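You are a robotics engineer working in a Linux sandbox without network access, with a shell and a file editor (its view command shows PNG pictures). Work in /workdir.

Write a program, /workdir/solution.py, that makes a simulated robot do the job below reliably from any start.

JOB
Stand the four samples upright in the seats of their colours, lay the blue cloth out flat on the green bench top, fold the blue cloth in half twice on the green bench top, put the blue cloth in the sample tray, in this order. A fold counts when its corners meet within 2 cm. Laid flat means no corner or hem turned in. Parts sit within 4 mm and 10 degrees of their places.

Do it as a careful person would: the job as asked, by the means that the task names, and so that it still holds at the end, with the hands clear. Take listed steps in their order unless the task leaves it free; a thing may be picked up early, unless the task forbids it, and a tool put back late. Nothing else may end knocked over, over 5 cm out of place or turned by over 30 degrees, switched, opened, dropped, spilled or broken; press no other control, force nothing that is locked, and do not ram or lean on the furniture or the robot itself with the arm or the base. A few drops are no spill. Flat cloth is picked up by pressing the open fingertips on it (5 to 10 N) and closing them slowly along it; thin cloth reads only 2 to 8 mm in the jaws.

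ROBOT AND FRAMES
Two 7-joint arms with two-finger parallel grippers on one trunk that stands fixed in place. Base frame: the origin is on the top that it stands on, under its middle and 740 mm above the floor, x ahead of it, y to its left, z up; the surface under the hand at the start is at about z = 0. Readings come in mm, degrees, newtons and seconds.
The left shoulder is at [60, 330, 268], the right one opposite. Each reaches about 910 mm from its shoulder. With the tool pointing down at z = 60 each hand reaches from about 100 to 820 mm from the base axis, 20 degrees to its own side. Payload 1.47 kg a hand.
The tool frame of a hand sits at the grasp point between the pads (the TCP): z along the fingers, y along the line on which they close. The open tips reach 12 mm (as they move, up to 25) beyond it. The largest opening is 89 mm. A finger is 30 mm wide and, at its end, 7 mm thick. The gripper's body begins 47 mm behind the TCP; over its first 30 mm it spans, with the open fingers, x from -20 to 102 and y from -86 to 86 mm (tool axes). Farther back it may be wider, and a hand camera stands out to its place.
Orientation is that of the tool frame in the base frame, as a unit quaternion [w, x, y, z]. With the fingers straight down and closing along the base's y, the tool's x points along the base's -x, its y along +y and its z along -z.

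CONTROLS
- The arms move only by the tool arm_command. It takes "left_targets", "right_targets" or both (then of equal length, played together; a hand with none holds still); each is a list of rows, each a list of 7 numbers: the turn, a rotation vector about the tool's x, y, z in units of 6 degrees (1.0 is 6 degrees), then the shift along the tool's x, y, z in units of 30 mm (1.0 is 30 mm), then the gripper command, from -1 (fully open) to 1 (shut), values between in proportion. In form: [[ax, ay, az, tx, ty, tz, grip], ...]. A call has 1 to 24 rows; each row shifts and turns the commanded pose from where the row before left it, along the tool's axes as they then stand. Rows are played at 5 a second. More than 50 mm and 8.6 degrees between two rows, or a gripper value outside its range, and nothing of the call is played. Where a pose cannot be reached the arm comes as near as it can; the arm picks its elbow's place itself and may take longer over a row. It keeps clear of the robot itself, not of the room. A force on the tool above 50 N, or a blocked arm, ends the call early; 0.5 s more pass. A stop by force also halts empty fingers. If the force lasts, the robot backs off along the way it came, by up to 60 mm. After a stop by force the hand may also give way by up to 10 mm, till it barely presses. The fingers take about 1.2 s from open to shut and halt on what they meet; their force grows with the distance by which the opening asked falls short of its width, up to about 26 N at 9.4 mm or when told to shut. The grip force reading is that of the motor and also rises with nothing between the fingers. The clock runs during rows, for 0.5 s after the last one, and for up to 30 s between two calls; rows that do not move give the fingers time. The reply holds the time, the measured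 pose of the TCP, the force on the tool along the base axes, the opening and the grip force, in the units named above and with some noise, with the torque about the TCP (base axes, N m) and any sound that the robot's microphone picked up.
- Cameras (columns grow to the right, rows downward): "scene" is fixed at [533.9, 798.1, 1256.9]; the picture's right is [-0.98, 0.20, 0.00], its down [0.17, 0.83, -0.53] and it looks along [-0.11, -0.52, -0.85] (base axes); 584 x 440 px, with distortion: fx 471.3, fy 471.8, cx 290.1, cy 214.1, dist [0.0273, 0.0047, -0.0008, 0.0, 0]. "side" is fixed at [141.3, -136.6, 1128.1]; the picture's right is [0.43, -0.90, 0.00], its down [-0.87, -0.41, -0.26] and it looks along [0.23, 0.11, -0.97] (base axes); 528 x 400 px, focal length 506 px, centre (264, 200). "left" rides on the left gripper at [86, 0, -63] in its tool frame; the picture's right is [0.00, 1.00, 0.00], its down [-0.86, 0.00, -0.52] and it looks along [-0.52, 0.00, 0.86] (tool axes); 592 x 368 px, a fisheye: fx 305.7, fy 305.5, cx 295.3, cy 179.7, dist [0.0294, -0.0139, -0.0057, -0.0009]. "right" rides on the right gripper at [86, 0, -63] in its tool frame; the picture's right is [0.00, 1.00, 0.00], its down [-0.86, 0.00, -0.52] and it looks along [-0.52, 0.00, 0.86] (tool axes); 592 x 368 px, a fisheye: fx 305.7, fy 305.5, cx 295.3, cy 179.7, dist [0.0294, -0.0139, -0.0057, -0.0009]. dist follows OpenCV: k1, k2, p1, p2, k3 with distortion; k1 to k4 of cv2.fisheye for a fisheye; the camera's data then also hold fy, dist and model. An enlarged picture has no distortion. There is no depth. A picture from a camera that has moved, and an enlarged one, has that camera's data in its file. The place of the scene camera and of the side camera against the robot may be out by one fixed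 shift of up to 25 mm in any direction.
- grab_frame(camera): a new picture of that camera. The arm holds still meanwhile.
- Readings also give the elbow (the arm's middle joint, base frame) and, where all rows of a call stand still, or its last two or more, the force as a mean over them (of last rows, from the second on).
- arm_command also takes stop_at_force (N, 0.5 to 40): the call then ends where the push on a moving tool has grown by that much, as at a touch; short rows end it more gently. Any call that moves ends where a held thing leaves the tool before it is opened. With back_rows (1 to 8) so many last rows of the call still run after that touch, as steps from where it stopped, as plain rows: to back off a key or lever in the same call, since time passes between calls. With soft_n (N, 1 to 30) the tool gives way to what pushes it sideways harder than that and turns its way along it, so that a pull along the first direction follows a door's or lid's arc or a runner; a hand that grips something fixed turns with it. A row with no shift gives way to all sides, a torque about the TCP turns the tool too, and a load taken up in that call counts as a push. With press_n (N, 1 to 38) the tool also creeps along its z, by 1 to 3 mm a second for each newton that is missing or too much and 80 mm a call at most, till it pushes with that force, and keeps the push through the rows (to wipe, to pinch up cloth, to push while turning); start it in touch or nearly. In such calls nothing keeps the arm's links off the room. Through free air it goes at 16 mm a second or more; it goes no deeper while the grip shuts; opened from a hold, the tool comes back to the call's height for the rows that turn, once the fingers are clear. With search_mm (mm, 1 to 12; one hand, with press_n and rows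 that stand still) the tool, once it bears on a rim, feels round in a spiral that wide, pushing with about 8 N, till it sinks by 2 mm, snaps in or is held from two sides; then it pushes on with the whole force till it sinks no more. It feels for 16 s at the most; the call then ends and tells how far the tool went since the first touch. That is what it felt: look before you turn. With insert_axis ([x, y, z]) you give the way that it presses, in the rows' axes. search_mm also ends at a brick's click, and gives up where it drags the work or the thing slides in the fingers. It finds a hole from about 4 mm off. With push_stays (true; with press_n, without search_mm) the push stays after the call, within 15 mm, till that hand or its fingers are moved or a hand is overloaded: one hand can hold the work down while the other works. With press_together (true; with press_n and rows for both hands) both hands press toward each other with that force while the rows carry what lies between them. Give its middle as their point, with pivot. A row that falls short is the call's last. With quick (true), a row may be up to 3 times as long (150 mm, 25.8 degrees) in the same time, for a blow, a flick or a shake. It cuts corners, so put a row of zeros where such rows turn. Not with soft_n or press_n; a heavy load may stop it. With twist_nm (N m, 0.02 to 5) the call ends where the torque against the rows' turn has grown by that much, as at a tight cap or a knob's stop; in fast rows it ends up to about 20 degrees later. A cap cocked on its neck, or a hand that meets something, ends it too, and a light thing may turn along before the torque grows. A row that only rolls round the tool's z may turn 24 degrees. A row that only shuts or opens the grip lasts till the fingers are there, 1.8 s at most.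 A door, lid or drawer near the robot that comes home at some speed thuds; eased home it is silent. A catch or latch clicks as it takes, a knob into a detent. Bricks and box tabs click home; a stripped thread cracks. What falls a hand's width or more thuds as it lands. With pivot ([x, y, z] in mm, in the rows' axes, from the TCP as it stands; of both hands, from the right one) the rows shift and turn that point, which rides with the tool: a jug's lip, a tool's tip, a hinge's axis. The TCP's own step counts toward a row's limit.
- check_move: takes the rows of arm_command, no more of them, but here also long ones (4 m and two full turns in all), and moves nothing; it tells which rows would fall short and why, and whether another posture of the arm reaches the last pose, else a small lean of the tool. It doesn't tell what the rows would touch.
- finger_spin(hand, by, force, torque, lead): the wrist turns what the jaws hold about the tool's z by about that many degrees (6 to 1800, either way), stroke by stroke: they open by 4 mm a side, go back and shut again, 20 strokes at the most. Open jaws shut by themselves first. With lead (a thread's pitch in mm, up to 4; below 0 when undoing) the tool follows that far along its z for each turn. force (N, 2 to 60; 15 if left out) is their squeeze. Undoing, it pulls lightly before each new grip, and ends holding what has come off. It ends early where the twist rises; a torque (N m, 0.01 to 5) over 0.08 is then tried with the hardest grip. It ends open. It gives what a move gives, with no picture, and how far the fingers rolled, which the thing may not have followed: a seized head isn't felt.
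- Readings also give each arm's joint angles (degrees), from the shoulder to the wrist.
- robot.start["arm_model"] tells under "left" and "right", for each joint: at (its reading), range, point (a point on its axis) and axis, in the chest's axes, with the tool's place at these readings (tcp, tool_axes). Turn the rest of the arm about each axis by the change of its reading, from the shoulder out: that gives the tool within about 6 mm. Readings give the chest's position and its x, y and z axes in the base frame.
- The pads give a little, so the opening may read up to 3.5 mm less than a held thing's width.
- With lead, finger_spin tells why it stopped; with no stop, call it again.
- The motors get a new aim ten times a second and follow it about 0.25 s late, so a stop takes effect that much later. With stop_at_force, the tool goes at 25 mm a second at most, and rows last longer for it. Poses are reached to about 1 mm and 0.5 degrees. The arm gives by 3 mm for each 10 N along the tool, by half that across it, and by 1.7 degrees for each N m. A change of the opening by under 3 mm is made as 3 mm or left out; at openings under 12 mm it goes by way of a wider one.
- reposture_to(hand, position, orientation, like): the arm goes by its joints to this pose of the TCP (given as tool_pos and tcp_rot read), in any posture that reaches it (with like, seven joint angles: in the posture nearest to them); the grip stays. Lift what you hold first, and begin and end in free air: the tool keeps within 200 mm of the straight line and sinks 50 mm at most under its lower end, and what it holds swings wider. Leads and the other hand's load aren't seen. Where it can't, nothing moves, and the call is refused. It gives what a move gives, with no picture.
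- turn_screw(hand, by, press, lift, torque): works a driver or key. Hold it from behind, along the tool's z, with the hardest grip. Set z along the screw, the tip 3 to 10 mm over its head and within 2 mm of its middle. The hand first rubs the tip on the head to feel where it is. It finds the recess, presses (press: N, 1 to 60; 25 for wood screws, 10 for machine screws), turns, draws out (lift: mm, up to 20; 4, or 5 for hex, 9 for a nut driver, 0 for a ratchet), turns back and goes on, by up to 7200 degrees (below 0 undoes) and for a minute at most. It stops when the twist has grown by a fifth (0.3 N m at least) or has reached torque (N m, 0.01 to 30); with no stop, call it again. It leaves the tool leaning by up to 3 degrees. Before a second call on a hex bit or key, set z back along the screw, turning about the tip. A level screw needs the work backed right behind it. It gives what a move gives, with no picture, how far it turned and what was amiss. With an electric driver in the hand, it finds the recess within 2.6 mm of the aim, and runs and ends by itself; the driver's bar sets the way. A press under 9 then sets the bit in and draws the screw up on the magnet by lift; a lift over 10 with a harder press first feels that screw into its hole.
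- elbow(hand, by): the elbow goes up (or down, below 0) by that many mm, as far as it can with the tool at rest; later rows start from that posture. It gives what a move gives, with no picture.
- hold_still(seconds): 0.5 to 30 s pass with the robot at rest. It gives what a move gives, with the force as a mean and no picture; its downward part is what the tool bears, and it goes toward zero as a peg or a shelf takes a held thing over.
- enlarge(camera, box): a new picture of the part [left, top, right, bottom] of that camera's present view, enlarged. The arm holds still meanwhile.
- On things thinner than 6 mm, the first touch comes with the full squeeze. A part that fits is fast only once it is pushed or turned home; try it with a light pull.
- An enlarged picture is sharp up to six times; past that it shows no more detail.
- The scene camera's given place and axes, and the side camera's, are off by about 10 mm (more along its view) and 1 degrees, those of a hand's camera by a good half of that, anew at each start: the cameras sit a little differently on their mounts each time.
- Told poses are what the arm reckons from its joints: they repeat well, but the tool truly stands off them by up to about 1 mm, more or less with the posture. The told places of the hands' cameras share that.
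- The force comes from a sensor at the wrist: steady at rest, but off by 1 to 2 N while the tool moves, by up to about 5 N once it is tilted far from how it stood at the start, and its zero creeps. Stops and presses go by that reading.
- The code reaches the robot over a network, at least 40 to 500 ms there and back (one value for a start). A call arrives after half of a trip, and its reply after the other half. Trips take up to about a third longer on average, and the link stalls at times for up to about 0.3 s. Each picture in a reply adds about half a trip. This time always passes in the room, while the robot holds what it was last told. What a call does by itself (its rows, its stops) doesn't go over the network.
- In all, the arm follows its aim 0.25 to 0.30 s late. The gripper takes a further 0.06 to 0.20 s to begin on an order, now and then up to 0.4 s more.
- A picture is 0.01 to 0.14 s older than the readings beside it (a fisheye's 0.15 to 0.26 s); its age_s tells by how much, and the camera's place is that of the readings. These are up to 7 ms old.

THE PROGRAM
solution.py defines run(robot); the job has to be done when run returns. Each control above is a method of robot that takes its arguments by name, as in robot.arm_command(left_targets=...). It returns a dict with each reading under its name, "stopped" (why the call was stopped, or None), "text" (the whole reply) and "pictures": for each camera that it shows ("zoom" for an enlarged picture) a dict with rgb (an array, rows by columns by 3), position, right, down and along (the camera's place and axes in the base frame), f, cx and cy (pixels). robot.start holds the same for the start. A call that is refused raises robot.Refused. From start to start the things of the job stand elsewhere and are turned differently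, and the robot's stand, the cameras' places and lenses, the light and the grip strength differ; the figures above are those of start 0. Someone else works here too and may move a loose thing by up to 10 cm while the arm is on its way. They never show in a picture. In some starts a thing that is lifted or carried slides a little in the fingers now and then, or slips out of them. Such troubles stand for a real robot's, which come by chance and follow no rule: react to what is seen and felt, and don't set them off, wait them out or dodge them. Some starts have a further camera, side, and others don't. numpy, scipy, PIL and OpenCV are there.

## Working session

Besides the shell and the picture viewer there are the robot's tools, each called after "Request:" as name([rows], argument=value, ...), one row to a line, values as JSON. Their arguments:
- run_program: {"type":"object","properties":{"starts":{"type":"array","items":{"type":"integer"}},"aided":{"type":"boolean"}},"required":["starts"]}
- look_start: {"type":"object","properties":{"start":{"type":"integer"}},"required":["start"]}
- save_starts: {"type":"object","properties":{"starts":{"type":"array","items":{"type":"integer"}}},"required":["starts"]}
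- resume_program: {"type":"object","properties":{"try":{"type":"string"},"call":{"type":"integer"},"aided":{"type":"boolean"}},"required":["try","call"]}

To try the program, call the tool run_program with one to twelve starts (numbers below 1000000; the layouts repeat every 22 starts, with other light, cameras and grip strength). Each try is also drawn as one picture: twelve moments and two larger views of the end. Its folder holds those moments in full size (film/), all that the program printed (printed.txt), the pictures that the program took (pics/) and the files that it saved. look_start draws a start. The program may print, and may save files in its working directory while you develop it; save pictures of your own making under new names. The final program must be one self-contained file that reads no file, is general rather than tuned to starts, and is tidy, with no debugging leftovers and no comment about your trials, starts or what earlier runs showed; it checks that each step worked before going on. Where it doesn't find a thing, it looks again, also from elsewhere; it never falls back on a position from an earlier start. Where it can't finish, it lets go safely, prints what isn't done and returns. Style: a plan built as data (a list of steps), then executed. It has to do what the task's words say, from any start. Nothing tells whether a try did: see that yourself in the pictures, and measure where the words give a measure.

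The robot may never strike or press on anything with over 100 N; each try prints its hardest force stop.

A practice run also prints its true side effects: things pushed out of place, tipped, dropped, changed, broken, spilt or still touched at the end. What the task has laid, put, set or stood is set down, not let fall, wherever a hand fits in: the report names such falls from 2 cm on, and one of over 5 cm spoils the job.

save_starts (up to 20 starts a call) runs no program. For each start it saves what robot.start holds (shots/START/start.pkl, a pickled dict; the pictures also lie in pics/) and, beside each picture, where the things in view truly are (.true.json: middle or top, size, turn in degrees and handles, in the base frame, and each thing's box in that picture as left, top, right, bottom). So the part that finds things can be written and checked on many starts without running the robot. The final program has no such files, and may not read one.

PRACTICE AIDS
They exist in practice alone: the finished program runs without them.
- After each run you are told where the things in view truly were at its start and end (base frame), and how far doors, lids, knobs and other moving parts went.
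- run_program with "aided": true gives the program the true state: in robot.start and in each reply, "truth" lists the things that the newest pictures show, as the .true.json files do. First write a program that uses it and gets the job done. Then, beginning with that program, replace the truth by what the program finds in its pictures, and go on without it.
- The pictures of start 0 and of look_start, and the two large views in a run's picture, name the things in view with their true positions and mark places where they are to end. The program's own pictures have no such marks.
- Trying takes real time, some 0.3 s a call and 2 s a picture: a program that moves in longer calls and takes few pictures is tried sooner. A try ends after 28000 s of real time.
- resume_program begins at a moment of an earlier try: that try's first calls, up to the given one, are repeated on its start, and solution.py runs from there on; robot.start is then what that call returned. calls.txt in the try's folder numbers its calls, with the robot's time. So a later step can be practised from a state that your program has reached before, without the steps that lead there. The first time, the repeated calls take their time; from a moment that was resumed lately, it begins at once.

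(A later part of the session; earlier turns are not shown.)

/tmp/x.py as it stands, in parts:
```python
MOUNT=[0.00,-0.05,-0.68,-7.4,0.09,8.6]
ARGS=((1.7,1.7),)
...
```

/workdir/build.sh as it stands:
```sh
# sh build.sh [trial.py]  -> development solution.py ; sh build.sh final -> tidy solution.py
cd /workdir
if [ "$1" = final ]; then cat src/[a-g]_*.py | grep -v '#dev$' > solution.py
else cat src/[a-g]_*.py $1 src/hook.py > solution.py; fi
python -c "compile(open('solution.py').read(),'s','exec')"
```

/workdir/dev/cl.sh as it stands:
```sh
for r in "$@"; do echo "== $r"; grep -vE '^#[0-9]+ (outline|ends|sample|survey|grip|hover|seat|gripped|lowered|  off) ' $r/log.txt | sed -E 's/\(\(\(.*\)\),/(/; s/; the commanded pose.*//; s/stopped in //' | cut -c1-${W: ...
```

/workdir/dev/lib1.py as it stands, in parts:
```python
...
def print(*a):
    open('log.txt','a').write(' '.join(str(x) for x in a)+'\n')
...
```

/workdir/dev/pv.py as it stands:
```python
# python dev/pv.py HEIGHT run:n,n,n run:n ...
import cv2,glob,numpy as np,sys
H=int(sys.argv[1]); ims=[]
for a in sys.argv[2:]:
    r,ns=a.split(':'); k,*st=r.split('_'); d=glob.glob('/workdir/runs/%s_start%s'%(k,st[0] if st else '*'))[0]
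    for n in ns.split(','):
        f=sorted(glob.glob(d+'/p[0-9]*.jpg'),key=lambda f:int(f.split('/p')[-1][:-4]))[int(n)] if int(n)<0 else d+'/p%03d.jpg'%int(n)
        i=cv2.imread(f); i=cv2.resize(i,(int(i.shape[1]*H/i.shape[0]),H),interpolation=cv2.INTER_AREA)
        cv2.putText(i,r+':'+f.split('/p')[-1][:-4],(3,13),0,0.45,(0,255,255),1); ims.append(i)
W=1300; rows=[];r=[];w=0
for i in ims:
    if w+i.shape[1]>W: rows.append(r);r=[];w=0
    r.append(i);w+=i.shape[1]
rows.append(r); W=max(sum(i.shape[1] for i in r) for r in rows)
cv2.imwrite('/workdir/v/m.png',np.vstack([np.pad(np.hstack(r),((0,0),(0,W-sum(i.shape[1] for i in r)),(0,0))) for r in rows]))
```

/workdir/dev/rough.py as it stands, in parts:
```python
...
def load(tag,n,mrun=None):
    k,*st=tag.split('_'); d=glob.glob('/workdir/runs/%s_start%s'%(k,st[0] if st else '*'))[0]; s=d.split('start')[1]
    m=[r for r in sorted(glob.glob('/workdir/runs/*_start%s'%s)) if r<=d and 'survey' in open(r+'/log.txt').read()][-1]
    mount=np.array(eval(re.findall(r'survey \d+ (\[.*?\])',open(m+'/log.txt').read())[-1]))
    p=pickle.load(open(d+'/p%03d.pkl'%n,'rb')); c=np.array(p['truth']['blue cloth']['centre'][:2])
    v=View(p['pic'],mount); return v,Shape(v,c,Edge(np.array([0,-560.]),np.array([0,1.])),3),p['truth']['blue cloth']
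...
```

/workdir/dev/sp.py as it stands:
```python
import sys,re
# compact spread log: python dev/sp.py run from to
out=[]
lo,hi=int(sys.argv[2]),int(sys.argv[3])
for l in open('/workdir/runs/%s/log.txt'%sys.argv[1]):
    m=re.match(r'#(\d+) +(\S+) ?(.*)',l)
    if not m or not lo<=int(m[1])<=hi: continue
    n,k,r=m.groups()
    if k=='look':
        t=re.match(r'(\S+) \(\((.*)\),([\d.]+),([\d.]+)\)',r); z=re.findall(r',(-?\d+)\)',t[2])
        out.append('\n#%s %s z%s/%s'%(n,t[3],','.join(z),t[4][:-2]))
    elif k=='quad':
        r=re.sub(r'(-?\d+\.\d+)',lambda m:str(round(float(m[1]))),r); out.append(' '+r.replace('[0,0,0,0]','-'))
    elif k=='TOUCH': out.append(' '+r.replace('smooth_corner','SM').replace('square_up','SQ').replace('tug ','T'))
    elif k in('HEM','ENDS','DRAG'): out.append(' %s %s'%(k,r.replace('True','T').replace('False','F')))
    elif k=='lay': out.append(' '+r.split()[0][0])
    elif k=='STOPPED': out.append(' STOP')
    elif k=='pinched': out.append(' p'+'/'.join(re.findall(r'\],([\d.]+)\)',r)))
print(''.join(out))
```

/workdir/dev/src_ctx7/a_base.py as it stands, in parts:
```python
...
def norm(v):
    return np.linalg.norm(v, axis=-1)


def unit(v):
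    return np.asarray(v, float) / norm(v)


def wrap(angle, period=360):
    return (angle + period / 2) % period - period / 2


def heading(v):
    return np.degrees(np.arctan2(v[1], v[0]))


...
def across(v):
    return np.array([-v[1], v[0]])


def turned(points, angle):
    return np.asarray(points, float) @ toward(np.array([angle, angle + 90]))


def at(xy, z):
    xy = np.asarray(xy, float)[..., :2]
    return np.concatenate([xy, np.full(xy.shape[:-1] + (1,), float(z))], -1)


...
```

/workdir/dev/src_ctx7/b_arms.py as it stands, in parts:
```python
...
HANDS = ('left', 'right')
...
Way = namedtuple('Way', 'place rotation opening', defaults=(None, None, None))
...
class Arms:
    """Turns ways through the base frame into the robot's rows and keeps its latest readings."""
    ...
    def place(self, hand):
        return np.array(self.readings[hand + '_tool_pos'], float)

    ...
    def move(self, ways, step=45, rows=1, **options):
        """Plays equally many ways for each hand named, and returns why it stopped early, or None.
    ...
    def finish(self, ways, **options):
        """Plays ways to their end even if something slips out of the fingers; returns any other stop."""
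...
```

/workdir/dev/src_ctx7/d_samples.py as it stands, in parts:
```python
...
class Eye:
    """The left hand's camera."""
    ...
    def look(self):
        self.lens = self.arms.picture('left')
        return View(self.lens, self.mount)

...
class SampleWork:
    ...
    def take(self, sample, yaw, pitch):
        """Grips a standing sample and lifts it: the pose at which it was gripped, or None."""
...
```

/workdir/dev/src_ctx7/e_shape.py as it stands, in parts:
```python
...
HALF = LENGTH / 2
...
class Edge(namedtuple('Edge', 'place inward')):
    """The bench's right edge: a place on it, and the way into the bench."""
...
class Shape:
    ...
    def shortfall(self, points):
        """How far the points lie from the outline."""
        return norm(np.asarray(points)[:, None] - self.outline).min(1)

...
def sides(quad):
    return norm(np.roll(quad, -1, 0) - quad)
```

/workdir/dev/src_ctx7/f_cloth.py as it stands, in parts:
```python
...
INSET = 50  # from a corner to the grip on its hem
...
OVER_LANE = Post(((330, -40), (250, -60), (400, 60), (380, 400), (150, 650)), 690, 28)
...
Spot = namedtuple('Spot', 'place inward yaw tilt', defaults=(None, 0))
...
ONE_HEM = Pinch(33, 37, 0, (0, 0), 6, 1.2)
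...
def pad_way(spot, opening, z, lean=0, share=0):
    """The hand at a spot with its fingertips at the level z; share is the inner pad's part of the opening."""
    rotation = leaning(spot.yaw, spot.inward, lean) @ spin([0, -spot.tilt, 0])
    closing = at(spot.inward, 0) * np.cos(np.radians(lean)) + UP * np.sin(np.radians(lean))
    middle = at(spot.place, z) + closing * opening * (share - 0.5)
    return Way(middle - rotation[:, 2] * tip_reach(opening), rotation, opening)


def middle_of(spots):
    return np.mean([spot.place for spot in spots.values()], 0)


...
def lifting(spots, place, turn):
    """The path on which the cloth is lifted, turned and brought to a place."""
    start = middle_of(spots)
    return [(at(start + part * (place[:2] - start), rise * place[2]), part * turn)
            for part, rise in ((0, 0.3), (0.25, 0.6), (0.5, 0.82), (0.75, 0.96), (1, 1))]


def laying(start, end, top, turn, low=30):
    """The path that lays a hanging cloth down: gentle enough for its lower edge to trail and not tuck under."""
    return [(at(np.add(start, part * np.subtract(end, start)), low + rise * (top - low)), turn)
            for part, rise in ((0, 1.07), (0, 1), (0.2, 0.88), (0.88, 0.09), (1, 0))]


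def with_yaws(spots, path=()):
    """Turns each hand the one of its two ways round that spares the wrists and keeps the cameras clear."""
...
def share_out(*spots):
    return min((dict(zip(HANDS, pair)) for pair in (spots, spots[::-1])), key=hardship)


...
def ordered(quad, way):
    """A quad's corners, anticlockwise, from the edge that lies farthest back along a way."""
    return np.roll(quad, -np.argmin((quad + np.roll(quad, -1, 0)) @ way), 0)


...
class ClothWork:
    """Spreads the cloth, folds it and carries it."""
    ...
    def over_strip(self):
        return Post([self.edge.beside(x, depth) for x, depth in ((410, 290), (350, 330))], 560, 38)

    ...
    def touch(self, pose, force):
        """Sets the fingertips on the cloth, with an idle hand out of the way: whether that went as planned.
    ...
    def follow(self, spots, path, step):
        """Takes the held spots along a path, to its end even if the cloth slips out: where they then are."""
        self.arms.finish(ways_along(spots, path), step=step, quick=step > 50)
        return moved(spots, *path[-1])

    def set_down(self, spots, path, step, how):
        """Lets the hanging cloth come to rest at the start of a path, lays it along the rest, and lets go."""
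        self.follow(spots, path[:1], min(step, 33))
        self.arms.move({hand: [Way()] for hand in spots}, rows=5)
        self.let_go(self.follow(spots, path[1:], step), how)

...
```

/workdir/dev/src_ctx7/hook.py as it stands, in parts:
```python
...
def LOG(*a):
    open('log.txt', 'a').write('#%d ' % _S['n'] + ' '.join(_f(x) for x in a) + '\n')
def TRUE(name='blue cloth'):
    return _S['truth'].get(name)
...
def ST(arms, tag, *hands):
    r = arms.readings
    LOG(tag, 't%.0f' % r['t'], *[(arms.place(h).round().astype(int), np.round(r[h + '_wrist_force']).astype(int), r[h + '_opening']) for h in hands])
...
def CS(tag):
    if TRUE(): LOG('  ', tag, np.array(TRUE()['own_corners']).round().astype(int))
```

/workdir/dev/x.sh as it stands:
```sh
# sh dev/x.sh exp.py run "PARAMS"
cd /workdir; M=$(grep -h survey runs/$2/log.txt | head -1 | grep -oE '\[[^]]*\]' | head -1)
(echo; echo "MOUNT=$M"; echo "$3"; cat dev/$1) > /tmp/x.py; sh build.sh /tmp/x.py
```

```bash
cd /workdir; cat > dev/e54.py <<'E'
def scoop(cw, rise, depth=50, width=60, force=9, cap=6):
    arms=cw.arms
    quad = ordered(cw.look(cw.over_strip(),4).quad(), -cw.edge.inward)
    inward = across(unit(quad[1] - quad[0])); hem = (quad[0] + quad[1]) / 2
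    spot=Spot(hem+depth*inward,inward,-181.)
    def pose(z,opening=width): return {'left':pad_way(spot,opening,z,min(np.degrees(rise/(opening+7)),cap),0)}
    T0=np.array(arms.readings['left_ft_torque']); F0=np.array(arms.readings['left_wrist_force'])
    cw.touch(pose,force); r=arms.readings
    F=np.array(r['left_wrist_force']); T=np.array(r['left_ft_torque'])
    LOG('F',F,F0,'T',T,T0,'cop',(1000*(T@at(-across(inward),0))+25*(F@at(inward,0)))/max(F[2],1))
    ws=[pose(0,width*(1-part))['left'] for part in np.linspace(0,1,7)[1:]]
    arms.finish({'left':[w._replace(place=at(w.place,arms.place('left')[2])) for w in ws]},press_n=force); arms.move({'left':[Way()]})
    ST(arms,'pinched','left'); CS('')
    top=HALF-depth/2+25
    cw.follow({'left':spot},[(at(spot.place+0.15*HALF*inward,0.55*top),0),(at(spot.place+0.3*HALF*inward,1.1*top),0)],20)
    ST(arms,'hangs','left'); CS('hangs')
def HS(tag):
    C=np.array(TRUE()['own_corners']); LOG(tag,C.astype(int),norm(C-np.roll(C,-1,0)))
def shake(cw):
    arms=cw.arms
    s=cw.look(OVER_LANE); q=ordered(s.quad(),(1,0)); i=int(np.argmax(s.shortfall(q)))
    k=min(((i+1)%4,(i+2)%4),key=lambda k:sides(q)[k]); a,b=q[k],q[k-3]; along=unit(b-a); LOG('hem',a,b)
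    spots=share_out(*(Spot(e+ONE_HEM.depth*across(along),across(along)) for e in (a+INSET*along,b-INSET*along)))
    line = spots['left'].place - spots['right'].place
    turn, span = wrap(90 - heading(line)), norm(line)
    forward = turned(spots['left'].inward, turn)[0] < 0
    path = lifting(spots, at([370, cw.lane - span / 2], 430), turn)
    spots = with_yaws(spots, path + laying((150, cw.lane - span / 2), (570, cw.lane - span / 2), 0, turn))
    if not cw.take(spots, ONE_HEM): return
    spots = cw.follow(spots, path, 40); HS('up'); arms.move({h:[Way()] for h in HANDS},rows=8); HS('rest')
    mid=at(middle_of(spots),430)
    for moves in SHAKES:
        cw.follow(spots,[(mid+m,0) for m in moves]+[(mid,0)],149); arms.move({h:[Way()] for h in HANDS},rows=10); HS('shaken'); ST(arms,'',*HANDS)
    start, end = ((x, cw.lane - span / 2) for x in ((150, 570) if forward else (605, 230)))
    cw.set_down(spots, laying(start, end, 385, 0), 33, ONE_HEM); HS('laid')
def trial(robot):
    arms = Arms(robot); eye = Eye(arms); cw=ClothWork(arms,eye); cw.lane=120
    if TRUE()['lies_open']>0.8:
        eye.mount=np.array([-0.26,0.05,-0.26,-0.31,4.1,-1.64]); cw.edge=Edge(np.array([400.,-381]),np.array([0,1.])); shake(cw)
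    else:
        eye.mount=np.array(MOUNT); cw.edge=Edge(np.array([400.,-430]),np.array([0,1.])); scoop(cw,*ARGS)
E
sh dev/x.sh e54.py 102_start73 "ARGS=(0.7,);X=np.array([1.,0,0]);SHAKES=[[70*X,-70*X,-70*X,70*X,70*X,-70*X,-70*X],[140*X,140*X,0*X,-140*X,-140*X,0*X,140*X,140*X],[70*UP+60*X,70*UP+60*X,-40*UP-30*X,-40*UP-30*X,70*UP+60*X,70*UP+60*X,-40*UP-30*X,-40*UP-30*X]]"
```

```text
(no output)
```

Request:
resume_program(try="102_start72", call=191, aided=true)

```text
start 72: the program ran to its end; ended at 478 s after 23 calls; force stops 0; side effects: none; picture: runs/106_start72/film.png
truly, at the start (base frame, mm): green handle middle [226.0, 604.0, 30.0], turned -52.0 degrees; red runner middle [148.0, 550.0, 20.0], turned -53.0 degrees; brass ferrule middle [89.0, 618.0, 27.0], turned -52.0 degrees; black end cap middle [167.0, 672.0, 16.0], turned -52.0 degrees; blue cloth middle [216.0, -97.0, 24.0], its own corners [[213.0, -100.0, 3.0], [248.0, -190.0, 25.0], [156.0, -162.0, 3.0], [126.0, 23.0, 2.0]], 23% lying open; green bench top top [345.0, 245.0, 0.0], turned -90.0 degrees; sample tray top [172.0, 625.0, 4.0], turned -52.0 degrees; sample tray middle [148.0, 607.0, 14.0], turned -52.0 degrees
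truly, at the end (base frame, mm): green handle middle [-9.0, 598.0, 31.0], turned -53.0 degrees; red runner middle [27.0, 551.0, 21.0], turned -50.0 degrees; brass ferrule middle [61.0, 505.0, 28.0], turned -51.0 degrees; black end cap middle [96.0, 459.0, 17.0], turned -50.0 degrees; blue cloth middle [408.0, 13.0, 2.0], its own corners [[604.0, -128.0, 3.0], [600.0, 164.0, 1.0], [209.0, 162.0, 6.0], [250.0, -113.0, 25.0]], 96% lying open; green bench top top [345.0, 245.0, 0.0], turned -90.0 degrees; sample tray top [171.0, 625.0, 4.0], turned -53.0 degrees
```

Request:
resume_program(try="102_start73", call=230, aided=true)

```text
start 73: the program ran to its end; ended at 499 s after 11 calls; force stops 0; side effects: sm cloth is still touched; picture: runs/107_start73/film.png
truly, at the start (base frame, mm): green handle middle [239.0, 626.0, 30.0], turned -5.0 degrees; red runner middle [226.0, 532.0, 20.0], turned -5.0 degrees; brass ferrule middle [136.0, 535.0, 27.0], turned -5.0 degrees; black end cap middle [149.0, 629.0, 16.0], turned -5.0 degrees; blue cloth middle [164.0, -154.0, 19.0], its own corners [[159.0, -167.0, 1.0], [194.0, -268.0, 13.0], [179.0, -233.0, 1.0], [24.0, -58.0, 1.0]], 29% lying open; green bench top top [345.0, 195.0, 0.0], turned -90.0 degrees; sample tray top [187.0, 601.0, 4.0], turned -5.0 degrees; sample tray middle [184.0, 571.0, 14.0], turned -5.0 degrees
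truly, at the end (base frame, mm): green handle middle [86.0, 450.0, 31.0], turned -9.0 degrees; red runner middle [144.0, 445.0, 21.0], turned -4.0 degrees; brass ferrule middle [201.0, 440.0, 28.0], turned -5.0 degrees; black end cap middle [260.0, 434.0, 17.0], turned -4.0 degrees; blue cloth middle [462.0, -168.0, 126.0], its own corners [[394.0, -144.0, 171.0], [394.0, -145.0, 180.0], [394.0, -155.0, 188.0], [409.0, -150.0, 211.0]], 8% lying open; green bench top top [345.0, 195.0, 0.0], turned -90.0 degrees; sample tray top [187.0, 601.0, 4.0], turned -5.0 degrees
```

```bash
cd /workdir; sh dev/x.sh e54.py 102_start73 "ARGS=(2.5,)"
```

```text
(no output)
```

Request:
resume_program(try="102_start73", call=230, aided=true)

```text
start 73: the program ran to its end; ended at 499 s after 11 calls; force stops 0; side effects: sm cloth is still touched; picture: runs/108_start73/film.png
truly, at the start (base frame, mm): green handle middle [239.0, 626.0, 30.0], turned -5.0 degrees; red runner middle [226.0, 532.0, 20.0], turned -5.0 degrees; brass ferrule middle [136.0, 535.0, 27.0], turned -5.0 degrees; black end cap middle [149.0, 629.0, 16.0], turned -5.0 degrees; blue cloth middle [164.0, -154.0, 19.0], its own corners [[159.0, -167.0, 1.0], [194.0, -268.0, 13.0], [179.0, -233.0, 1.0], [24.0, -58.0, 1.0]], 29% lying open; green bench top top [345.0, 195.0, 0.0], turned -90.0 degrees; sample tray top [187.0, 601.0, 4.0], turned -5.0 degrees; sample tray middle [184.0, 571.0, 14.0], turned -5.0 degrees
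truly, at the end (base frame, mm): green handle middle [86.0, 450.0, 31.0], turned -9.0 degrees; red runner middle [144.0, 445.0, 21.0], turned -4.0 degrees; brass ferrule middle [201.0, 440.0, 28.0], turned -5.0 degrees; black end cap middle [260.0, 434.0, 17.0], turned -4.0 degrees; blue cloth middle [467.0, -168.0, 125.0], its own corners [[406.0, -142.0, 178.0], [407.0, -139.0, 183.0], [412.0, -133.0, 191.0], [424.0, -163.0, 219.0]], 5% lying open; green bench top top [345.0, 195.0, 0.0], turned -90.0 degrees; sample tray top [187.0, 601.0, 4.0], turned -5.0 degrees
```

```bash
cd /workdir; cut -c1-200 runs/10[678]*/log.txt
```

```text
#5 look 0.98 (((290,-214,1),(594,-191,1),(579,188,6),(310,141,20)),0.96,20.0)
#5 hem [289,-210] [592,-196]
#10 pinched t440 ([541,-167,27],[0,-1,5],11.7) ([339,-176,26],[0,-2,6],2.3)
#11 up [[377,-121,408],[385,163,399],[342,156,32],[366,-123,57]] [284,370,281,351]
#12 rest [[377,-120,407],[386,162,399],[353,157,31],[350,-125,57]] [282,370,283,351]
#14 shaken [[377,-122,412],[387,153,389],[357,149,31],[368,-128,56]] [276,359,278,356]
#14  t453 ([370,120,430],[0,0,0],11.2) ([370,-84,431],[0,-1,0],2.3)
#16 shaken [[378,-118,414],[387,151,390],[364,153,32],[340,-131,56]] [270,359,286,360]
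#16  t460 ([370,120,430],[0,0,0],11.2) ([370,-84,429],[0,-1,0],2.3)
#18 shaken [[379,-115,417],[387,151,390],[371,151,32],[348,-135,58]] [267,358,288,361]
#18  t466 ([370,120,430],[0,0,0],11.2) ([370,-84,430],[0,-1,0],2.3)
#23 laid [[604,-128,3],[600,164,1],[209,162,6],[250,-113,25]] [292,391,279,355]
#23 END real 172
#5 look 0.26 (((396,-60,1),(397,-66,2),(396,-56,1),(400,-61,11)),0.27,16.0)
#8 F [-1.60,0.70,8.0] [-0.20,0.20,0.10] T [-0.06,0.13,-0.04] [-0.01,-0.02,0.00] cop 5.9
#10 pinched t496 ([476,-101,26],[0,3,11],9.9)
#10     [[408,-66,1],[409,-70,4],[412,-67,1],[436,-85,38]]
#11 hangs t499 ([469,-164,207],[0,0,0],6.9)
#11    hangs [[394,-144,171],[394,-145,181],[395,-154,188],[409,-150,211]]
#11 END real 57
#5 look 0.26 (((396,-60,1),(397,-66,2),(396,-56,1),(400,-61,11)),0.27,16.0)
#8 F [-3.4,3.2,10.2] [-0.20,0.20,0.10] T [0.18,0.11,0.05] [-0.01,-0.02,0.01] cop -25.0
#10 pinched t496 ([476,-102,26],[0,2,8],6.9)
#10     [[412,-76,1],[412,-76,3],[417,-70,7],[433,-91,39]]
#11 hangs t499 ([471,-164,209],[0,0,0],6.9)
#11    hangs [[406,-142,178],[407,-139,183],[412,-133,191],[424,-162,220]]
#11 END real 68
```

```bash
cd /workdir; python dev/sp.py 102_start70 90 480 | cut -c1-190; grep -n 'wall' runs/102_start70/log.txt | head -5 | cut -c1-220; python dev/sp.py 102_start67 95 420 | cut -c1-190
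```

```text
#101 0.26 z1,28,1,1/66 p7.2
#117 0.21 z20,1,17,1/48 DRAG 3@23 p2.4
#133 0.38 z20,31,1,26/40 ENDS 353 1@26 3@42 p2.4/2.8 T
#150 0.49 z7,3,18,32/32 HEM 246 (T,F) 0@7 3@62 p2.4/6.8 F
#169 0.79 z1,1,15,4/28 HEM 333 (T,T) 1@43 2@3 p2.0/2.4 T
#186 0.84 z1,2,13,19/22 HEM 293 (T,T) 0@24 1@42 p4.4/6.0 T
#204 0.83 z1,16,23,18/23 HEM 300 (T,T) 2@8 3@4 p2.0/2.0 F
#223 0.93 z2,1,4,18/18 [4,-1,5,20] [1,7,3,39] [0,0,0,48] 22 19 247 (2@18,3@9,0@3,1@61) HEM 360 (F,T) 3@25 0@8 p2.8/1.60 T
#240 0.95 z4,1,14,7/16 [1,0,5,3] [40,3,4,2] [42,0,0,0] 21 5 56 (1@62,2@3,3@3,0@10) HEM 314 (T,T) 2@3 3@3 p2.4/2.0 T
#258 0.93 z12,1,1,17/17 [4,19,3,10] [3,36,1,1] [0,46,0,0] 18 2 230 (0@6,1@57,2@15,3@11) HEM 397 (T,T) 3@10 0@8 p2.0/2.0 T
#275 0.93 z3,1,7,19/19 [2,23,2,11] [38,3,1,1] [41,0,0,0] 20 6 91 (1@59,2@4,3@23,0@16) HEM 313 (F,T) 1@54 2@3 p2.0/2.4 F
#294 0.87 z1,5,1,1/24 [52,18,19,0] [21,2,5,2] - 17 8 470 (1@62,2@12,3@4,0@14) HEM 386 (T,T) 3@4 0@3 p6.8/2.4 STOP T
#311 0.40 z2,1,1,24/48 ENDS 383 0@84 3@7 p3.6/2.0 T
#329 0.52 z5,12,1,2/31 HEM 277 (T,F) 0@7 3@44 p2.0/2.4 F
#346 0.88 z1,1,1,1/18 [13,35,6,36] [12,4,0,4] [8,0,0,0] 7 12 232 (2@11,3@3,0@15,1@31) HEM 297 (T,T) 0@22 1@29 p2.4/3.2 T
#365 0.86 z1,1,1,1/22 HEM 304 (T,T) 2@4 3@4 p2.0/2.0 F
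#387 0.23 z15,1,7,1/43 ENDS 306 0@71 2@31 STOP
#404 0.23 z15,1,7,1/43 DRAG 0@70 STOP STOP
#421 0.23 z15,1,7,1/43 ENDS 308 0@71 2@27 STOP STOP
#436 0.23 z15,1,7,1/43 ENDS 335 0@8 2@3 STOP STOP STOP
#451 0.23 z15,1,7,1/43 DRAG 1@28 STOP STOP STOP STOP STOP STOP STOP STOP STOP STOP
#466 0.23 z15,1,7,1/43 DRAG 1@31 STOP p3.6

#97 0.28 z3,3,41,1/61 p3.7
#113 0.27 z1,1,1,1/53 DRAG 2@1 p1.90
#129 0.53 z4,1,1,1/31 ENDS 405 1@3 3@106 p2.5/2.8 T
#146 0.49 z14,1,10,1/32 ENDS 345 0@7 3@63 p1.90/7.1 T
#163 0.34 z3,15,9,2/34 ENDS 322 1@37 3@44 p9.6/12.4 T
#180 0.29 z7,1,9,1/42 DRAG 2@2 p1.90
#196 0.33 z14,1,16,15/34 ENDS 427 0@13 2@43 p3.7/2.8 T
#213 0.48 z6,1,21,1/23 ENDS 347 3@19 0@6 p3.1/2.5 T
#231 0.78 z1,1,5,1/20 HEM 350 (F,T) 1@33 2@1 p2.5/1.90 F
#247 0.95 z8,1,6,16/21 [1,3,3,9] [17,11,16,0] [14,0,19,0] 10 19 271 (1@27,2@10,3@20,0@2) SM 0
#257 0.96 z12,1,7,15/15 [-2,9,-1,8] [6,8,15,1] [0,0,20,0] 4 16 291 (1@10,2@8,3@20,0@3) SM 2
#267 0.96 z12,1,7,12/13 [-2,8,0,9] [6,9,10,1] [0,0,5,0] 5 17 312 (1@10,2@8,3@11,0@3) SQ 0
#278 0.98 z13,1,6,13/13 [-4,3,-2,2] [7,7,10,1] [0,0,10,0] 4 1 208 (1@8,2@5,3@12,0@2) HEM 309 (T,T) 0@3 1@8 p2.5/1.60 T
#295 0.97 z4,1,5,13/18 [3,-3,4,2] [3,11,4,18] [0,12,0,14] 9 19 0 (2@1,3@11,0@2,1@35) SM 1
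#308 0.97 z4,1,5,14/18 [3,-4,4,2] [3,10,2,18] [0,12,0,15] 9 18 2 (2@1,3@10,0@2,1@35) SM 3
#318 0.98 z3,1,5,14/14 [3,-3,3,0] [4,10,2,18] [0,11,0,3] 4 15 2 (2@1,3@10,0@2,1@38) T1
#331 0.98 z1,1,5,18/18 [-1,-2,2,1] [2,11,3,19] [0,18,0,4] 5 13 5 (2@1,3@13,0@2,1@38) T2
#343 0.99 z1,1,5,17/17 [1,-4,0,-1] [3,11,3,19] [0,16,0,8] 4 12 3 (2@1,3@13,0@2,1@39) T3
#356 0.99 z1,1,5,18/18 [-2,0,0,-2] [2,11,2,19] [0,14,0,11] 4 11 3 (2@2,3@13,0@3,1@39) T0
#369 0.99 z1,1,4,17/17 [0,-3,2,-2] [2,11,3,19] [0,21,0,9] 4 12 6 (2@1,3@13,0@3,1@38) HEM 310 (T,T) 2@3 3@12 p9.3/2.5 F
#388 0.95 z2,1,1,28/29 [3,15,1,-4] [6,14,4,20] [0,5,0,12] 9 34 335 (2@3,3@29,0@3,1@40) T2
#401 0.99 z1,1,1,21/21 [3,2,-2,-2] [2,8,3,20] [0,7,0,9] 6 17 18 (2@2,3@15,0@3,1@40) SM 1
#414 0.99 z1,1,1,11/11 [3,-1,-1,-1] [2,5,3,21] [0,0,0,10] 7 14 0 (2@3,3@3,0@2,1@41) SM 3
```

```bash
cd /workdir; for s in 66 71 73 74 75; do echo == $s; python dev/sp.py 102_start$s 85 330 | cut -c1-170 | head -22; done
```

```text
== 66

#95 0.22 z1,24,63,2/68 p6.5
#111 0.25 z1,1,1,12/43 DRAG 2@12 p2.9
#127 0.38 z1,40,10,9/42 ENDS 382 0@1 2@48 p1.70/2.9 T
#144 0.52 z1,1,2,6/30 HEM 277 (F,T) 0@16 1@1 p2.4/2.4 F
#161 0.86 z6,1,1,1/16 HEM 303 (T,T) 2@36 3@29 p2.9/3.1 T
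#178 0.85 z5,1,1,1/33 [5,42,6,38] [2,4,14,12] - 7 19 188 (0@2,1@7,2@27,3@24) HEM 304 (T,T) 0@1 1@4 p2.4/2.4 F
#195 0.94 z1,1,16,1/16 [8,-2,2,20] [2,7,15,4] - 9 4 369 (0@19,1@6,2@18,3@1) T2
#206 0.97 z4,1,16,1/16 [6,2,0,2] [3,4,13,3] - 4 17 20 (0@5,1@7,2@16,3@0) SQ 0
#219 0.99 z3,1,16,1/16 [2,4,-2,1] [2,5,12,4] - 2 0 18 (0@4,1@7,2@15,3@1) p6.5/1.90
#236 0.51 z6,4,1,2/13
#247 0.50 z-9,-8,1,2/13
#258 0.50 z-16,-14,1,2/13
#270 0.26 z4,5,1,1/14
== 71

#127 0.20 z1,7,52,2/67 p3.2
#143 0.21 z16,1,2,1/51 DRAG 3@0 p2.7
#159 0.57 z2,1,7,2/32 HEM 336 (F,T) 3@44 0@63 p2.4/2.4 T
#177 0.83 z3,1,5,2/33 HEM 388 (T,T) 1@19 2@3 p2.0/2.4 F
#193 0.97 z3,1,19,1/19 [1,8,2,2] [16,3,2,2] - 8 4 156 (1@28,2@12,3@1,0@1) T2
#203 1.00 z3,1,12,1/12 [0,0,0,3] [7,4,1,1] - 2 1 9 (1@5,2@4,3@2,0@2) p7.1/2.0
#219 0.50 z1,2,11,1/15
#229 0.49 z1,2,-5,-12/15
#242 0.27 z1,1,1,8/22
#249 0.27 z1,1,1,8/22 p5.3
#265 0.23 z1,1,1,1/31 DRAG 3@3 p2.7
#281 0.40 z4,13,3,24/47 ENDS 376 1@4 3@25 p2.0/2.7 T
#298 0.65 z1,10,2,25/25 HEM 318 (T,F) 0@4 3@46 p2.0/5.6 F
#315 0.92 z3,13,1,1/20 [26,6,2,8] [8,24,11,8] - 14 3 103 (0@9,3@30,2@8,1@8) HEM 295 (T,T) 1@5 0@4 p2.0/2.4 T
== 73

#91 0.29 z1,13,1,1/53 p7.6
#107 0.29 z1,3,1,1/41 DRAG 3@1 p2.3
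#123 0.60 z3,1,1,22/45 HEM 352 (F,T) 3@47 0@97 p2.3/2.0 T
#139 0.74 z13,3,1,31/31 HEM 381 (T,T) 3@25 0@80 p2.0/2.0 T
#155 0.78 z2,1,1,31/31 HEM 393 (T,T) 1@2 2@1 p2.0/2.0 F
#171 0.97 z1,1,1,20/20 [0,0,-2,5] [14,3,8,2] - 11 0 267 (1@13,2@3,3@12,0@0) T2
#181 0.97 z1,1,1,7/9 [-1,-1,-5,1] [7,1,3,2] - 3 4 39 (1@7,2@1,3@3,0@0) p2.0/2.0
#197 0.51 z1,3,1,1/10
#207 0.50 z1,3,-15,-16/10
#220 0.27 z1,2,1,11/16
#230 0.27 z1,2,1,11/16 p5.0
#288 0.43 z1,1,5,25/32 p2.0
#305 0.36 z1,1,1,15/34 p3.3
#321 0.35 z13,4,1,22/35 ENDS 317 2@4 0@5 p2.0/1.70 T
== 74

#92 0.23 z1,3,66,1/70 p7.3
#108 0.24 z1,3,30,1/55 DRAG 3@13 p3.1
#124 0.54 z1,1,1,1/37 ENDS 418 1@16 3@55 p10.4/2.9 T
#141 0.57 z1,1,1,2/20 HEM 317 (F,T) 1@39 2@3 p2.3/2.3 F
#159 0.93 z1,5,9,3/18 [14,4,4,11] [28,5,7,1] [8,0,0,0] 8 18 52 (1@46,2@9,3@6,0@4) SM 0
#169 0.94 z1,4,7,3/20 [5,5,4,9] [26,3,6,2] [46,0,0,0] 8 24 16 (1@49,2@7,3@6,0@5) SQ 0
#182 0.97 z1,1,6,3/21 [2,1,-2,6] [24,2,4,1] [34,0,0,0] 8 6 1 (1@45,2@3,3@4,0@2) HEM 313 (T,T) 2@1 3@2 p2.1/2.1 T
#200 0.95 z1,1,1,1/19 [2,18,7,-6] [2,14,1,7] [0,1,0,0] 5 16 32 (0@1,1@17,2@8,3@5) T0
#213 0.97 z1,1,1,1/12 [7,0,1,2] [0,8,1,4] - 5 8 0 (0@3,1@8,2@1,3@2) T1
#223 0.99 z1,1,1,1/9 [-1,-2,-1,4] [1,5,2,3] - 4 3 0 (0@3,1@4,2@2,3@2) p2.1/2.1
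#240 0.52 z10,7,2,3/14
#251 0.50 z-14,-15,3,3/14
#263 0.27 z2,4,1,1/15
== 75

#96 0.21 z1,31,59,2/66 p4.3
#112 0.26 z1,1,1,2/47 DRAG 1@77 p1.90
#128 0.33 z7,15,1,19/35 ENDS 353 0@3 2@25 p3.1/2.8 T
#147 0.33 z1,5,26,1/28 ENDS 386 0@101 2@62 p1.90/8.7 T
#164 0.63 z20,8,12,2/26 HEM 277 (F,T) 0@108 3@1 p2.5/2.5 F
#183 0.70 z21,27,3,1/31 HEM 304 (T,T) 3@1 2@3 p1.90/1.90 T
#201 0.93 z8,1,1,3/18 [3,18,8,12] [24,11,1,5] [46,0,0,0] 7 5 14 (1@44,0@7,3@11,2@10) T0
#212 0.97 z3,1,1,1/9 [3,0,4,0] [21,6,4,3] [15,0,0,0] 5 4 0 (1@41,0@4,3@1,2@2) SM 0
#222 0.97 z3,1,1,1/9 [2,0,5,0] [22,4,4,2] [12,0,0,0] 4 1 0 (1@41,0@2,3@1,2@3) T1
#232 1.00 z2,1,1,1/9 [0,-3,2,4] [22,4,5,2] [23,0,0,0] 3 2 0 (1@41,0@1,3@2,2@3) T2
#242 1.00 z3,1,1,1/8 [3,0,-1,-4] [22,4,4,2] [17,0,0,0] 2 4 0 (1@41,0@3,3@0,2@1) HEM 312 (T,T) 3@1 2@0 p1.90/2.5 T
#261 0.96 z5,1,1,1/17 [6,14,0,14] [6,3,1,4] - 2 0 0 (1@6,0@2,3@11,2@7) T0
#274 1.00 z4,1,1,1/10 [-1,0,2,-5] [7,4,2,3] - 3 4 0 (1@5,0@1,3@1,2@2) p5.6/1.90
#291 0.51 z1,1,1,1/16
#301 0.50 z-16,-12,1,1/15
#314 0.25 z15,16,2,1/17
#327 0.25 z15,16,2,1/17
```

```bash
cd /workdir; awk -F'[# ]' '$2>=294 && $2<=312 || $2>=365 && $2<=410' runs/102_start70/log.txt | cut -c1-230; python dev/pv.py 300 102_70:294,311,365,385,387; sed -n 366,388p runs/102_start70/calls.txt | tr '\n' ';'
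```

```text
#294 look 0.88 (((478,214,1),(224,137,5),(178,-169,1),(486,-168,1)),0.87,24.0)
#294 quad [51.7,18.2,18.6,-0.23] [21.0,1.50,4.7,2.3] [0,0,0,0] 16.6 8.4 470 (1@62,2@12,3@4,0@14)
#294 HEM 386 (True,True) 3@4 0@3
#299 pinched t668 ([444,163,26],[2,0,6],6.8) ([452,-123,26],[1,0,5],2.4)
#300   STOPPED stopped in row 4 (left hand): the held thing left the tool; the commanded pose is now the measured one
#301   lay True 286 328
#311 look 0.40 (((297,-186,2),(333,-138,1),(304,-242,1),(600,-202,24)),0.40,48.0)
#311 ENDS 383 0@84 3@7
#365 look 0.88 (((583,-134,1),(555,155,1),(252,169,1),(242,-132,1)),0.86,22.0)
#365 HEM 304 (True,True) 2@4 3@4
#371 pinched t827 ([280,121,26],[-1,0,5],2.0) ([279,-83,26],[-2,0,8],2.0)
#372   lay False 204 385
#375   TEXT right hand out of reach, approached as far as the arm can: row 2 (row 2: joint 4 at its end (1 is at the shoulder); short by 21.0 mm and 0.0 degrees)
#376   TEXT right hand out of reach, approached as far as the arm can: row 2 (row 2: joint 4 at its end (1 is at the shoulder); short by 6.0 mm and 0.0 degrees)
#377   TEXT right hand out of reach, approached as far as the arm can: row 1 (row 1: joint 4 at its end (1 is at the shoulder); short by 16.0 mm and 0.0 degrees)
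#378   TEXT right hand out of reach, approached as far as the arm can: row 2 (row 2: joint 4 at its end (1 is at the shoulder); short by 36.0 mm and 0.0 degrees)
#379   TEXT right hand out of reach, approached as far as the arm can: row 2 (row 2: joint 4 at its end (1 is at the shoulder); short by 23.0 mm and 4.0 degrees)
#380   TEXT right hand out of reach, approached as far as the arm can: row 1 (row 1: joint 4 at its end (1 is at the shoulder); short by 23.0 mm and 5.0 degrees)
#381   TEXT right hand out of reach, approached as far as the arm can: row 1 (row 1: joint 4 at its end (1 is at the shoulder); short by 23.0 mm and 5.0 degrees)
#382   TEXT right hand out of reach, approached as far as the arm can: row 1 (row 1: joint 4 at its end (1 is at the shoulder); short by 23.0 mm and 5.0 degrees)
#383   TEXT right hand out of reach, approached as far as the arm can: row 1 (row 1: joint 4 at its end (1 is at the shoulder); short by 22.0 mm and 5.0 degrees)
#387 look 0.23 (((611,-156,15),(603,131,1),(588,187,7),(564,-92,1)),0.23,43.0)
#387 ENDS 306 0@71 2@31
#388   TEXT right hand out of reach, approached as far as the arm can: row 2 (row 2: joint 4 at its end (1 is at the shoulder); short by 6.0 mm and 3.0 degrees)
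#389   TEXT right hand out of reach, approached as far as the arm can: row 1 (row 1: joint 4 at its end (1 is at the shoulder); short by 6.0 mm and 4.0 degrees)
#390   TEXT right hand out of reach, approached as far as the arm can: row 1 (row 1: joint 4 at its end (1 is at the shoulder); short by 10.0 mm and 5.0 degrees)
#391   TEXT right hand out of reach, approached as far as the arm can: row 1 (row 1: joint 4 at its end (1 is at the shoulder); short by 9.0 mm and 5.0 degrees)
#392   TEXT right hand out of reach, approached as far as the arm can: row 1 (row 1: joint 4 at its end (1 is at the shoulder); short by 8.0 mm and 4.0 degrees)
#393   TEXT right hand out of reach, approached as far as the arm can: row 1 (row 1: joint 4 at its end (1 is at the shoulder); short by 10.0 mm and 5.0 degrees)
#396   TEXT right hand out of reach, approached as far as the arm can: row 2 (row 2: joint 4 at its end (1 is at the shoulder); short by 11.0 mm and 0.0 degrees)
#397   TEXT right hand out of reach, approached as far as the arm can: row 2 (row 2: joint 4 at its end (1 is at the shoulder); short by 31.0 mm and 6.0 degrees)
#398   STOPPED stopped in row 2 (right hand): the force on the tool passed its limit at 77 N (the readings are from after the stop); the commanded pose is now the measured one
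#399   TEXT right hand out of reach, approached as far as the arm can: row 1 (row 1: joint 4 at its end (1 is at the shoulder); short by 24.0 mm and 6.0 degrees)
#400   TEXT right hand out of reach, approached as far as the arm can: row 1 (row 1: joint 4 at its end (1 is at the shoulder); short by 24.0 mm and 6.0 degrees)
#404 look 0.22 (((611,-156,15),(603,131,1),(588,187,7),(564,-92,1)),0.23,43.0)
#404 DRAG 0@70
#405   TEXT right hand out of reach, approached as far as the arm can: row 2 (row 2: joint 4 at its end (1 is at the shoulder); short by 4.0 mm and 7.0 degrees)
#406   TEXT right hand out of reach, approached as far as the arm can: row 1 (row 1: joint 4 at its end (1 is at the shoulder); short by 5.0 mm and 7.0 degrees)
#407   TEXT right hand out of reach, approached as far as the arm can: row 1 (row 1: joint 4 at its end (1 is at the shoulder); short by 6.0 mm and 7.0 degrees)
#408   TEXT right hand out of reach, approached as far as the arm can: row 1 (row 1: joint 4 at its end (1 is at the shoulder); short by 6.0 mm and 7.0 degrees)
#409   TEXT right hand out of reach, approached as far as the arm can: row 1 (row 1: joint 4 at its end (1 is at the shoulder); short by 6.0 mm and 7.0 degrees)
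#410   TEXT right hand out of reach, approached as far as the arm can: row 1 (row 1: joint 4 at its end (1 is at the shoulder); short by 6.0 mm and 7.0 degrees)
366 819.7 s arm_command;367 821.5 s arm_command;368 822.7 s arm_command;369 824.3 s arm_command;370 826.4 s arm_command;371 827.4 s arm_command;372 830.8 s arm_command;373 834.7 s arm_command;374 836.6 s arm_command;375 838.1 s arm_command;376 839.9 s arm_command;377 841.4 s arm_command;378 842.6 s arm_command;379 843.8 s arm_command;380 844.8 s arm_command;381 846.5 s arm_command;382 847.5 s arm_command;383 848.5 s arm_command;384 849.8 s hold_still;385 850.0 s grab_frame;386 851.5 s hold_still;387 851.9 s enlarge;388 853.3 s arm_command;
```

View /workdir/v/m.png

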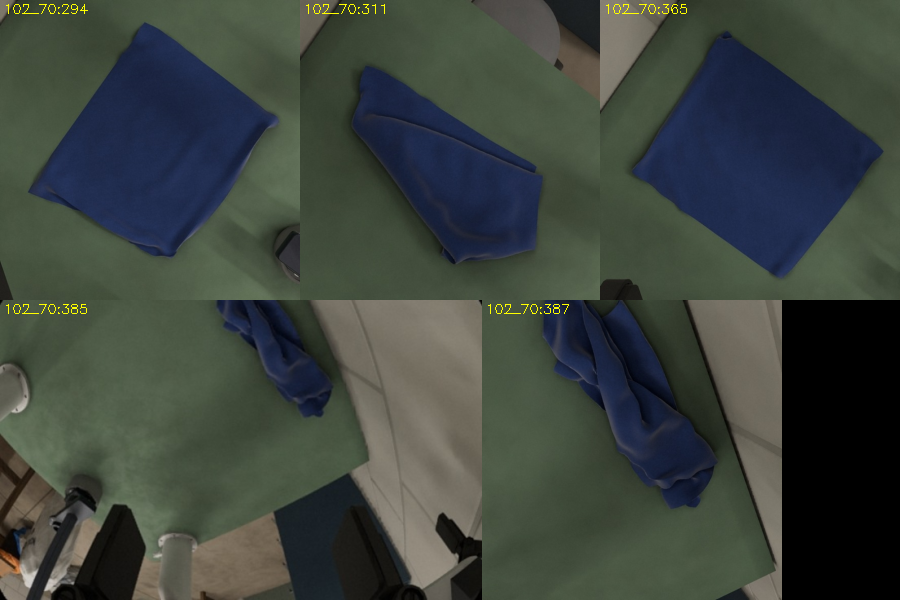

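```bash
cd /workdir; python - <<'E'
import pickle,numpy as np
for n in (365,385,404,466):
    p=pickle.load(open('runs/102_start70/p%03d.pkl'%n,'rb'))['state']; print(n,{k:v for k,v in p.items() if 'joint' in k or 'tool_pos' in k or 'elbow' in k})
import glob
s=pickle.load(open(glob.glob('shots/*/start.pkl')[0],'rb'))
for j in s['arm_model']['right']['joints'] if 'joints' in s['arm_model']['right'] else s['arm_model']['right'].items(): print(j)
E
cat runs/102*/log.txt | grep -E 'TEXT|STOPPED' | sed -E 's/#[0-9]+ +//; s/[0-9]+(\.[0-9]+)?/N/g' | cut -c1-190 | sort | uniq -c | sort -rn | head -30
```

```text
365 {}
385 {}
404 {}
466 {}
('at', [32.22, 11.44, 9.96, 96.83, -2.07, 71.92, -137.39])
('range', [[-175.0, 175.0], [-116.0, 118.0], [-175.0, 175.0], [-3.0, 181.0], [-175.0, 175.0], [-95.0, 178.0], [-175.0, 175.0]])
('point', [[60.0, -330.0, 0.0], [60.0, -330.0, 0.0], [109.2, -299.0, 287.2], [147.2, -264.3, 277.0], [406.3, -29.6, 244.2], [406.3, -29.6, 244.2], [462.3, 21.8, 147.2]])
('axis', [[0.0, 0.0, 1.0], [-0.5332, 0.846, 0.0], [0.1677, 0.1057, 0.9801], [-0.6685, 0.7429, 0.0343], [0.6995, 0.6437, -0.3105], [-0.6772, 0.7358, 0.0], [-0.0001, -0.0001, -1.0]])
('slides', [False, False, False, False, False, False, False])
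('tcp', [462.2, 21.8, -2.6])
('tool_axes', [[-1.0, -0.0002, 0.0001], [-0.0002, 1.0, -0.0001], [-0.0001, -0.0001, -1.0]])
     65 TEXT right hand out of reach, approached as far as the arm can: row N (row N: joint N at its end (N is at the shoulder); short by N mm and N degrees)
     17 STOPPED stopped in row N (right hand): the arm was blocked (hand on something outside); the commanded pose is now the measured one
     12 TEXT left hand out of reach, approached as far as the arm can: row N (row N: the arm would meet the robot's body; short by N mm and N degrees)
     11 TEXT right hand out of reach, approached as far as the arm can: row N (row N: joint N, N at its end (N is at the shoulder); short by N mm and N degrees)
     11 TEXT left hand out of reach, approached as far as the arm can: row N (row N: the arm is stretched; short by N mm and N degrees)
      8 STOPPED stopped in row N (right hand): the arm was blocked; the commanded pose is now the measured one
      7 STOPPED stopped in row N (left hand): the arm was blocked; the commanded pose is now the measured one
      4 TEXT left hand out of reach, approached as far as the arm can: row N (row N: joint N, N at its end (N is at the shoulder); short by N mm and N degrees)
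      3 TEXT right hand out of reach, approached as far as the arm can: row N (row N: the arm is stretched; short by N mm and N degrees)
      3 STOPPED stopped in row N (left hand): the held thing left the tool; the commanded pose is now the measured one
      2 STOPPED stopped in row N (right hand): the held thing left the tool; the commanded pose is now the measured one
      2 STOPPED stopped in row N (left hand): it sank and bears again, or is held from two sides; the commanded pose is now the measured one
      1 TEXT left hand out of reach, approached as far as the arm can: row N (row N: the arm would meet the other arm; short by N mm and N degrees)
      1 STOPPED stopped in row N (right hand): the force on the tool passed its limit at N N (the readings are from after the stop); the commanded pose is now the measured one
      1 STOPPED stopped in row N (right hand): the arm was blocked (arm near the robot's body); the commanded pose is now the measured one
      1 STOPPED stopped in row N (left hand): the arm was blocked (upper arm on the robot's body); the commanded pose is now the measured one
      1 STOPPED stopped in row N (left hand): the arm was blocked (forearm on the robot's body); the commanded pose is now the measured one
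```

```bash
cd /workdir; for s in 66 67 71 73 74 75; do echo == $s; grep -E 'TEXT|STOPPED|  short' runs/102_start$s/log.txt | sed -E 's/out of reach, approached as far as the arm can//; s/; the commanded pose is now the measured one//' | cut -c1-170 | head -14; done; cat dev/kin.py | head -40
```

```text
== 66
== 67
#362   short 19 left [217,133,100,-93.2] [17,-44,42,171,37,51,111]
#441   STOPPED stopped in row 10 (right hand): the arm was blocked
#521   short 12 right [207,-159,100,179] [25,-48,31,175,29,52,29]
#882   TEXT left hand : row 1 (row 1: the arm is stretched; short by 22.0 mm and 0.0 degrees)
#955   TEXT right hand : row 1 (row 1: joint 1, 7 at its end (1 is at the shoulder); short by 8.0 mm and 0.0 degrees)
#957   TEXT right hand : row 1 (row 1: joint 1, 7 at its end (1 is at the shoulder); short by 29.0 mm and 0.0 degrees)
#960   TEXT right hand : row 8 (row 8: joint 2, 7 at its end (1 is at the shoulder); short by 35.0 mm and 0.0 degrees)
#982   TEXT left hand : row 6 (row 6: the arm would meet the robot's body; short by 20.0 mm and 0.0 degrees)
#984   TEXT left hand : row 3 (row 3: the arm would meet the robot's body; short by 20.0 mm and 0.0 degrees)
#987   TEXT left hand : row 3 (row 3: the arm would meet the robot's body; short by 9.0 mm and 6.0 degrees)
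#988   TEXT left hand : row 1 (row 1: the arm would meet the robot's body; short by 11.0 mm and 7.0 degrees)
#989   TEXT left hand : row 5 (row 5: the arm would meet the robot's body; short by 4.0 mm and 2.0 degrees)
#990   TEXT left hand : row 1 (row 1: the arm would meet the robot's body; short by 15.0 mm and 5.0 degrees)
#991   TEXT left hand : row 1 (row 1: the arm would meet the robot's body; short by 16.0 mm and 5.0 degrees)
== 71
#65   STOPPED stopped in row 4 (left hand): it sank and bears again, or is held from two sides
#337   STOPPED stopped in row 10 (left hand): the arm was blocked
#531   STOPPED stopped in row 3 (right hand): the held thing left the tool
#707   STOPPED stopped in row 10 (left hand): the arm was blocked
#739   STOPPED stopped in row 10 (left hand): the arm was blocked
#944   STOPPED stopped in row 10 (right hand): the arm was blocked
== 73
#236   TEXT left hand : row 13 (row 13: the arm is stretched; short by 7.0 mm and 0.0 degrees)
#237   TEXT left hand : row 1 (row 1: the arm is stretched; short by 18.0 mm and 0.0 degrees)
#542   TEXT left hand : row 2 (row 2: the arm is stretched; short by 24.0 mm and 0.0 degrees)
#571   STOPPED stopped in row 10 (left hand): the arm was blocked
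#646   TEXT left hand : row 13 (row 13: the arm is stretched; short by 6.0 mm and 0.0 degrees)
#647   TEXT left hand : row 1 (row 1: the arm is stretched; short by 19.0 mm and 0.0 degrees)
== 74
#206   short 18 left [197,119,100,-88.7] [22,-44,43,171,38,51,120]
== 75
#316   TEXT left hand : row 10 (row 10: joint 1, 2 at its end (1 is at the shoulder); short by 31.0 mm and 3.0 degrees)
#317   TEXT left hand : row 1 (row 1: joint 1, 2 at its end (1 is at the shoulder); short by 9.0 mm and 1.0 degrees)
#318   TEXT left hand : row 1 (row 1: joint 1, 2 at its end (1 is at the shoulder); short by 22.0 mm and 2.0 degrees)
#319   TEXT left hand : row 1 (row 1: joint 1, 2 at its end (1 is at the shoulder); short by 19.0 mm and 2.0 degrees)
#379   STOPPED stopped in row 3 (right hand): the held thing left the tool
#567   short 20 left [223,93.4,100,-95.5] [-12,-63,69,161,62,71,93]
#620   TEXT right hand : row 8 (row 8: the arm is stretched; short by 3.0 mm and 0.0 degrees)
#634   TEXT left hand : row 1 (row 1: the arm would meet the robot's body; short by 31.0 mm and 0.0 degrees)
#635   TEXT left hand : row 2 (row 2: the arm would meet the robot's body; short by 4.0 mm and 0.0 degrees)
#636   TEXT left hand : row 1 (row 1: the arm would meet the robot's body; short by 18.0 mm and 0.0 degrees)
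#651   TEXT right hand : row 8 (row 8: the arm is stretched; short by 7.0 mm and 0.0 degrees)
#739   STOPPED stopped in row 4 (left hand): the arm was blocked (forearm on the robot's body)
#856   short 14 left [195,119,100,-91.3] [22,-44,42,170,37,51,119]
#945   short 8 left [468,-185,215,-179] [60,41,-14,62,10,78,48]
import sys; sys.path.insert(0,'dev')
from lib1 import *
import builtins; print=builtins.print
from scipy.optimize import least_squares
M=pickle.load(open('shots/0/start.pkl','rb'))['arm_model']['left']
AT=np.array(M['at']); PT=np.array(M['point'])+[0,0,268]; AX=np.array(M['axis']); RG=np.array(M['range'])
def fk(q):
    R=np.eye(3); t=np.zeros(3); pts=[]
    for k in range(7):
        pts.append(R@PT[k]+t)
        Rk=Rot.from_rotvec(AX[k]/np.linalg.norm(AX[k])*np.radians(q[k]-AT[k])).as_matrix()
        t=R@(PT[k]-Rk@PT[k])+t; R=R@Rk
    return R@(np.array(M['tcp'])+[0,0,268])+t, R@np.array(M['tool_axes']).T, np.array(pts)
def ik(p,R,q0,w=0.01):
    def f(q):
        a,B,_=fk(q); return np.r_[a-p,3*Rot.from_matrix(B@R.T).as_rotvec(degrees=True),w*(q-q0)]
    r=least_squares(f,np.clip(q0,RG[:,0]+3,RG[:,1]-3),bounds=(RG[:,0]+2,RG[:,1]-2)); return r.x,np.linalg.norm(r.fun[:6])
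if __name__=='__main__':
    print(fk([-23.5,-91.6,-39.3,178.6,-39.4,92.7,35.5]))
    rng=np.random.default_rng(0); out=[]
    for k in range(60):
        q,e=ik(P3(SH['left']+125*dirv(60),40),ori(240),rng.uniform(RG[:,0],RG[:,1]))
        if e<1:
            P=fk(q)[2]-[60,330,0]; P=P@Rz(-60).T
            out.append((q.round().astype(int).tolist(),P[3].round().tolist(),P[5].round().tolist()))
    for o in sorted(out,key=lambda o:-o[1][2]): print(*o)
```

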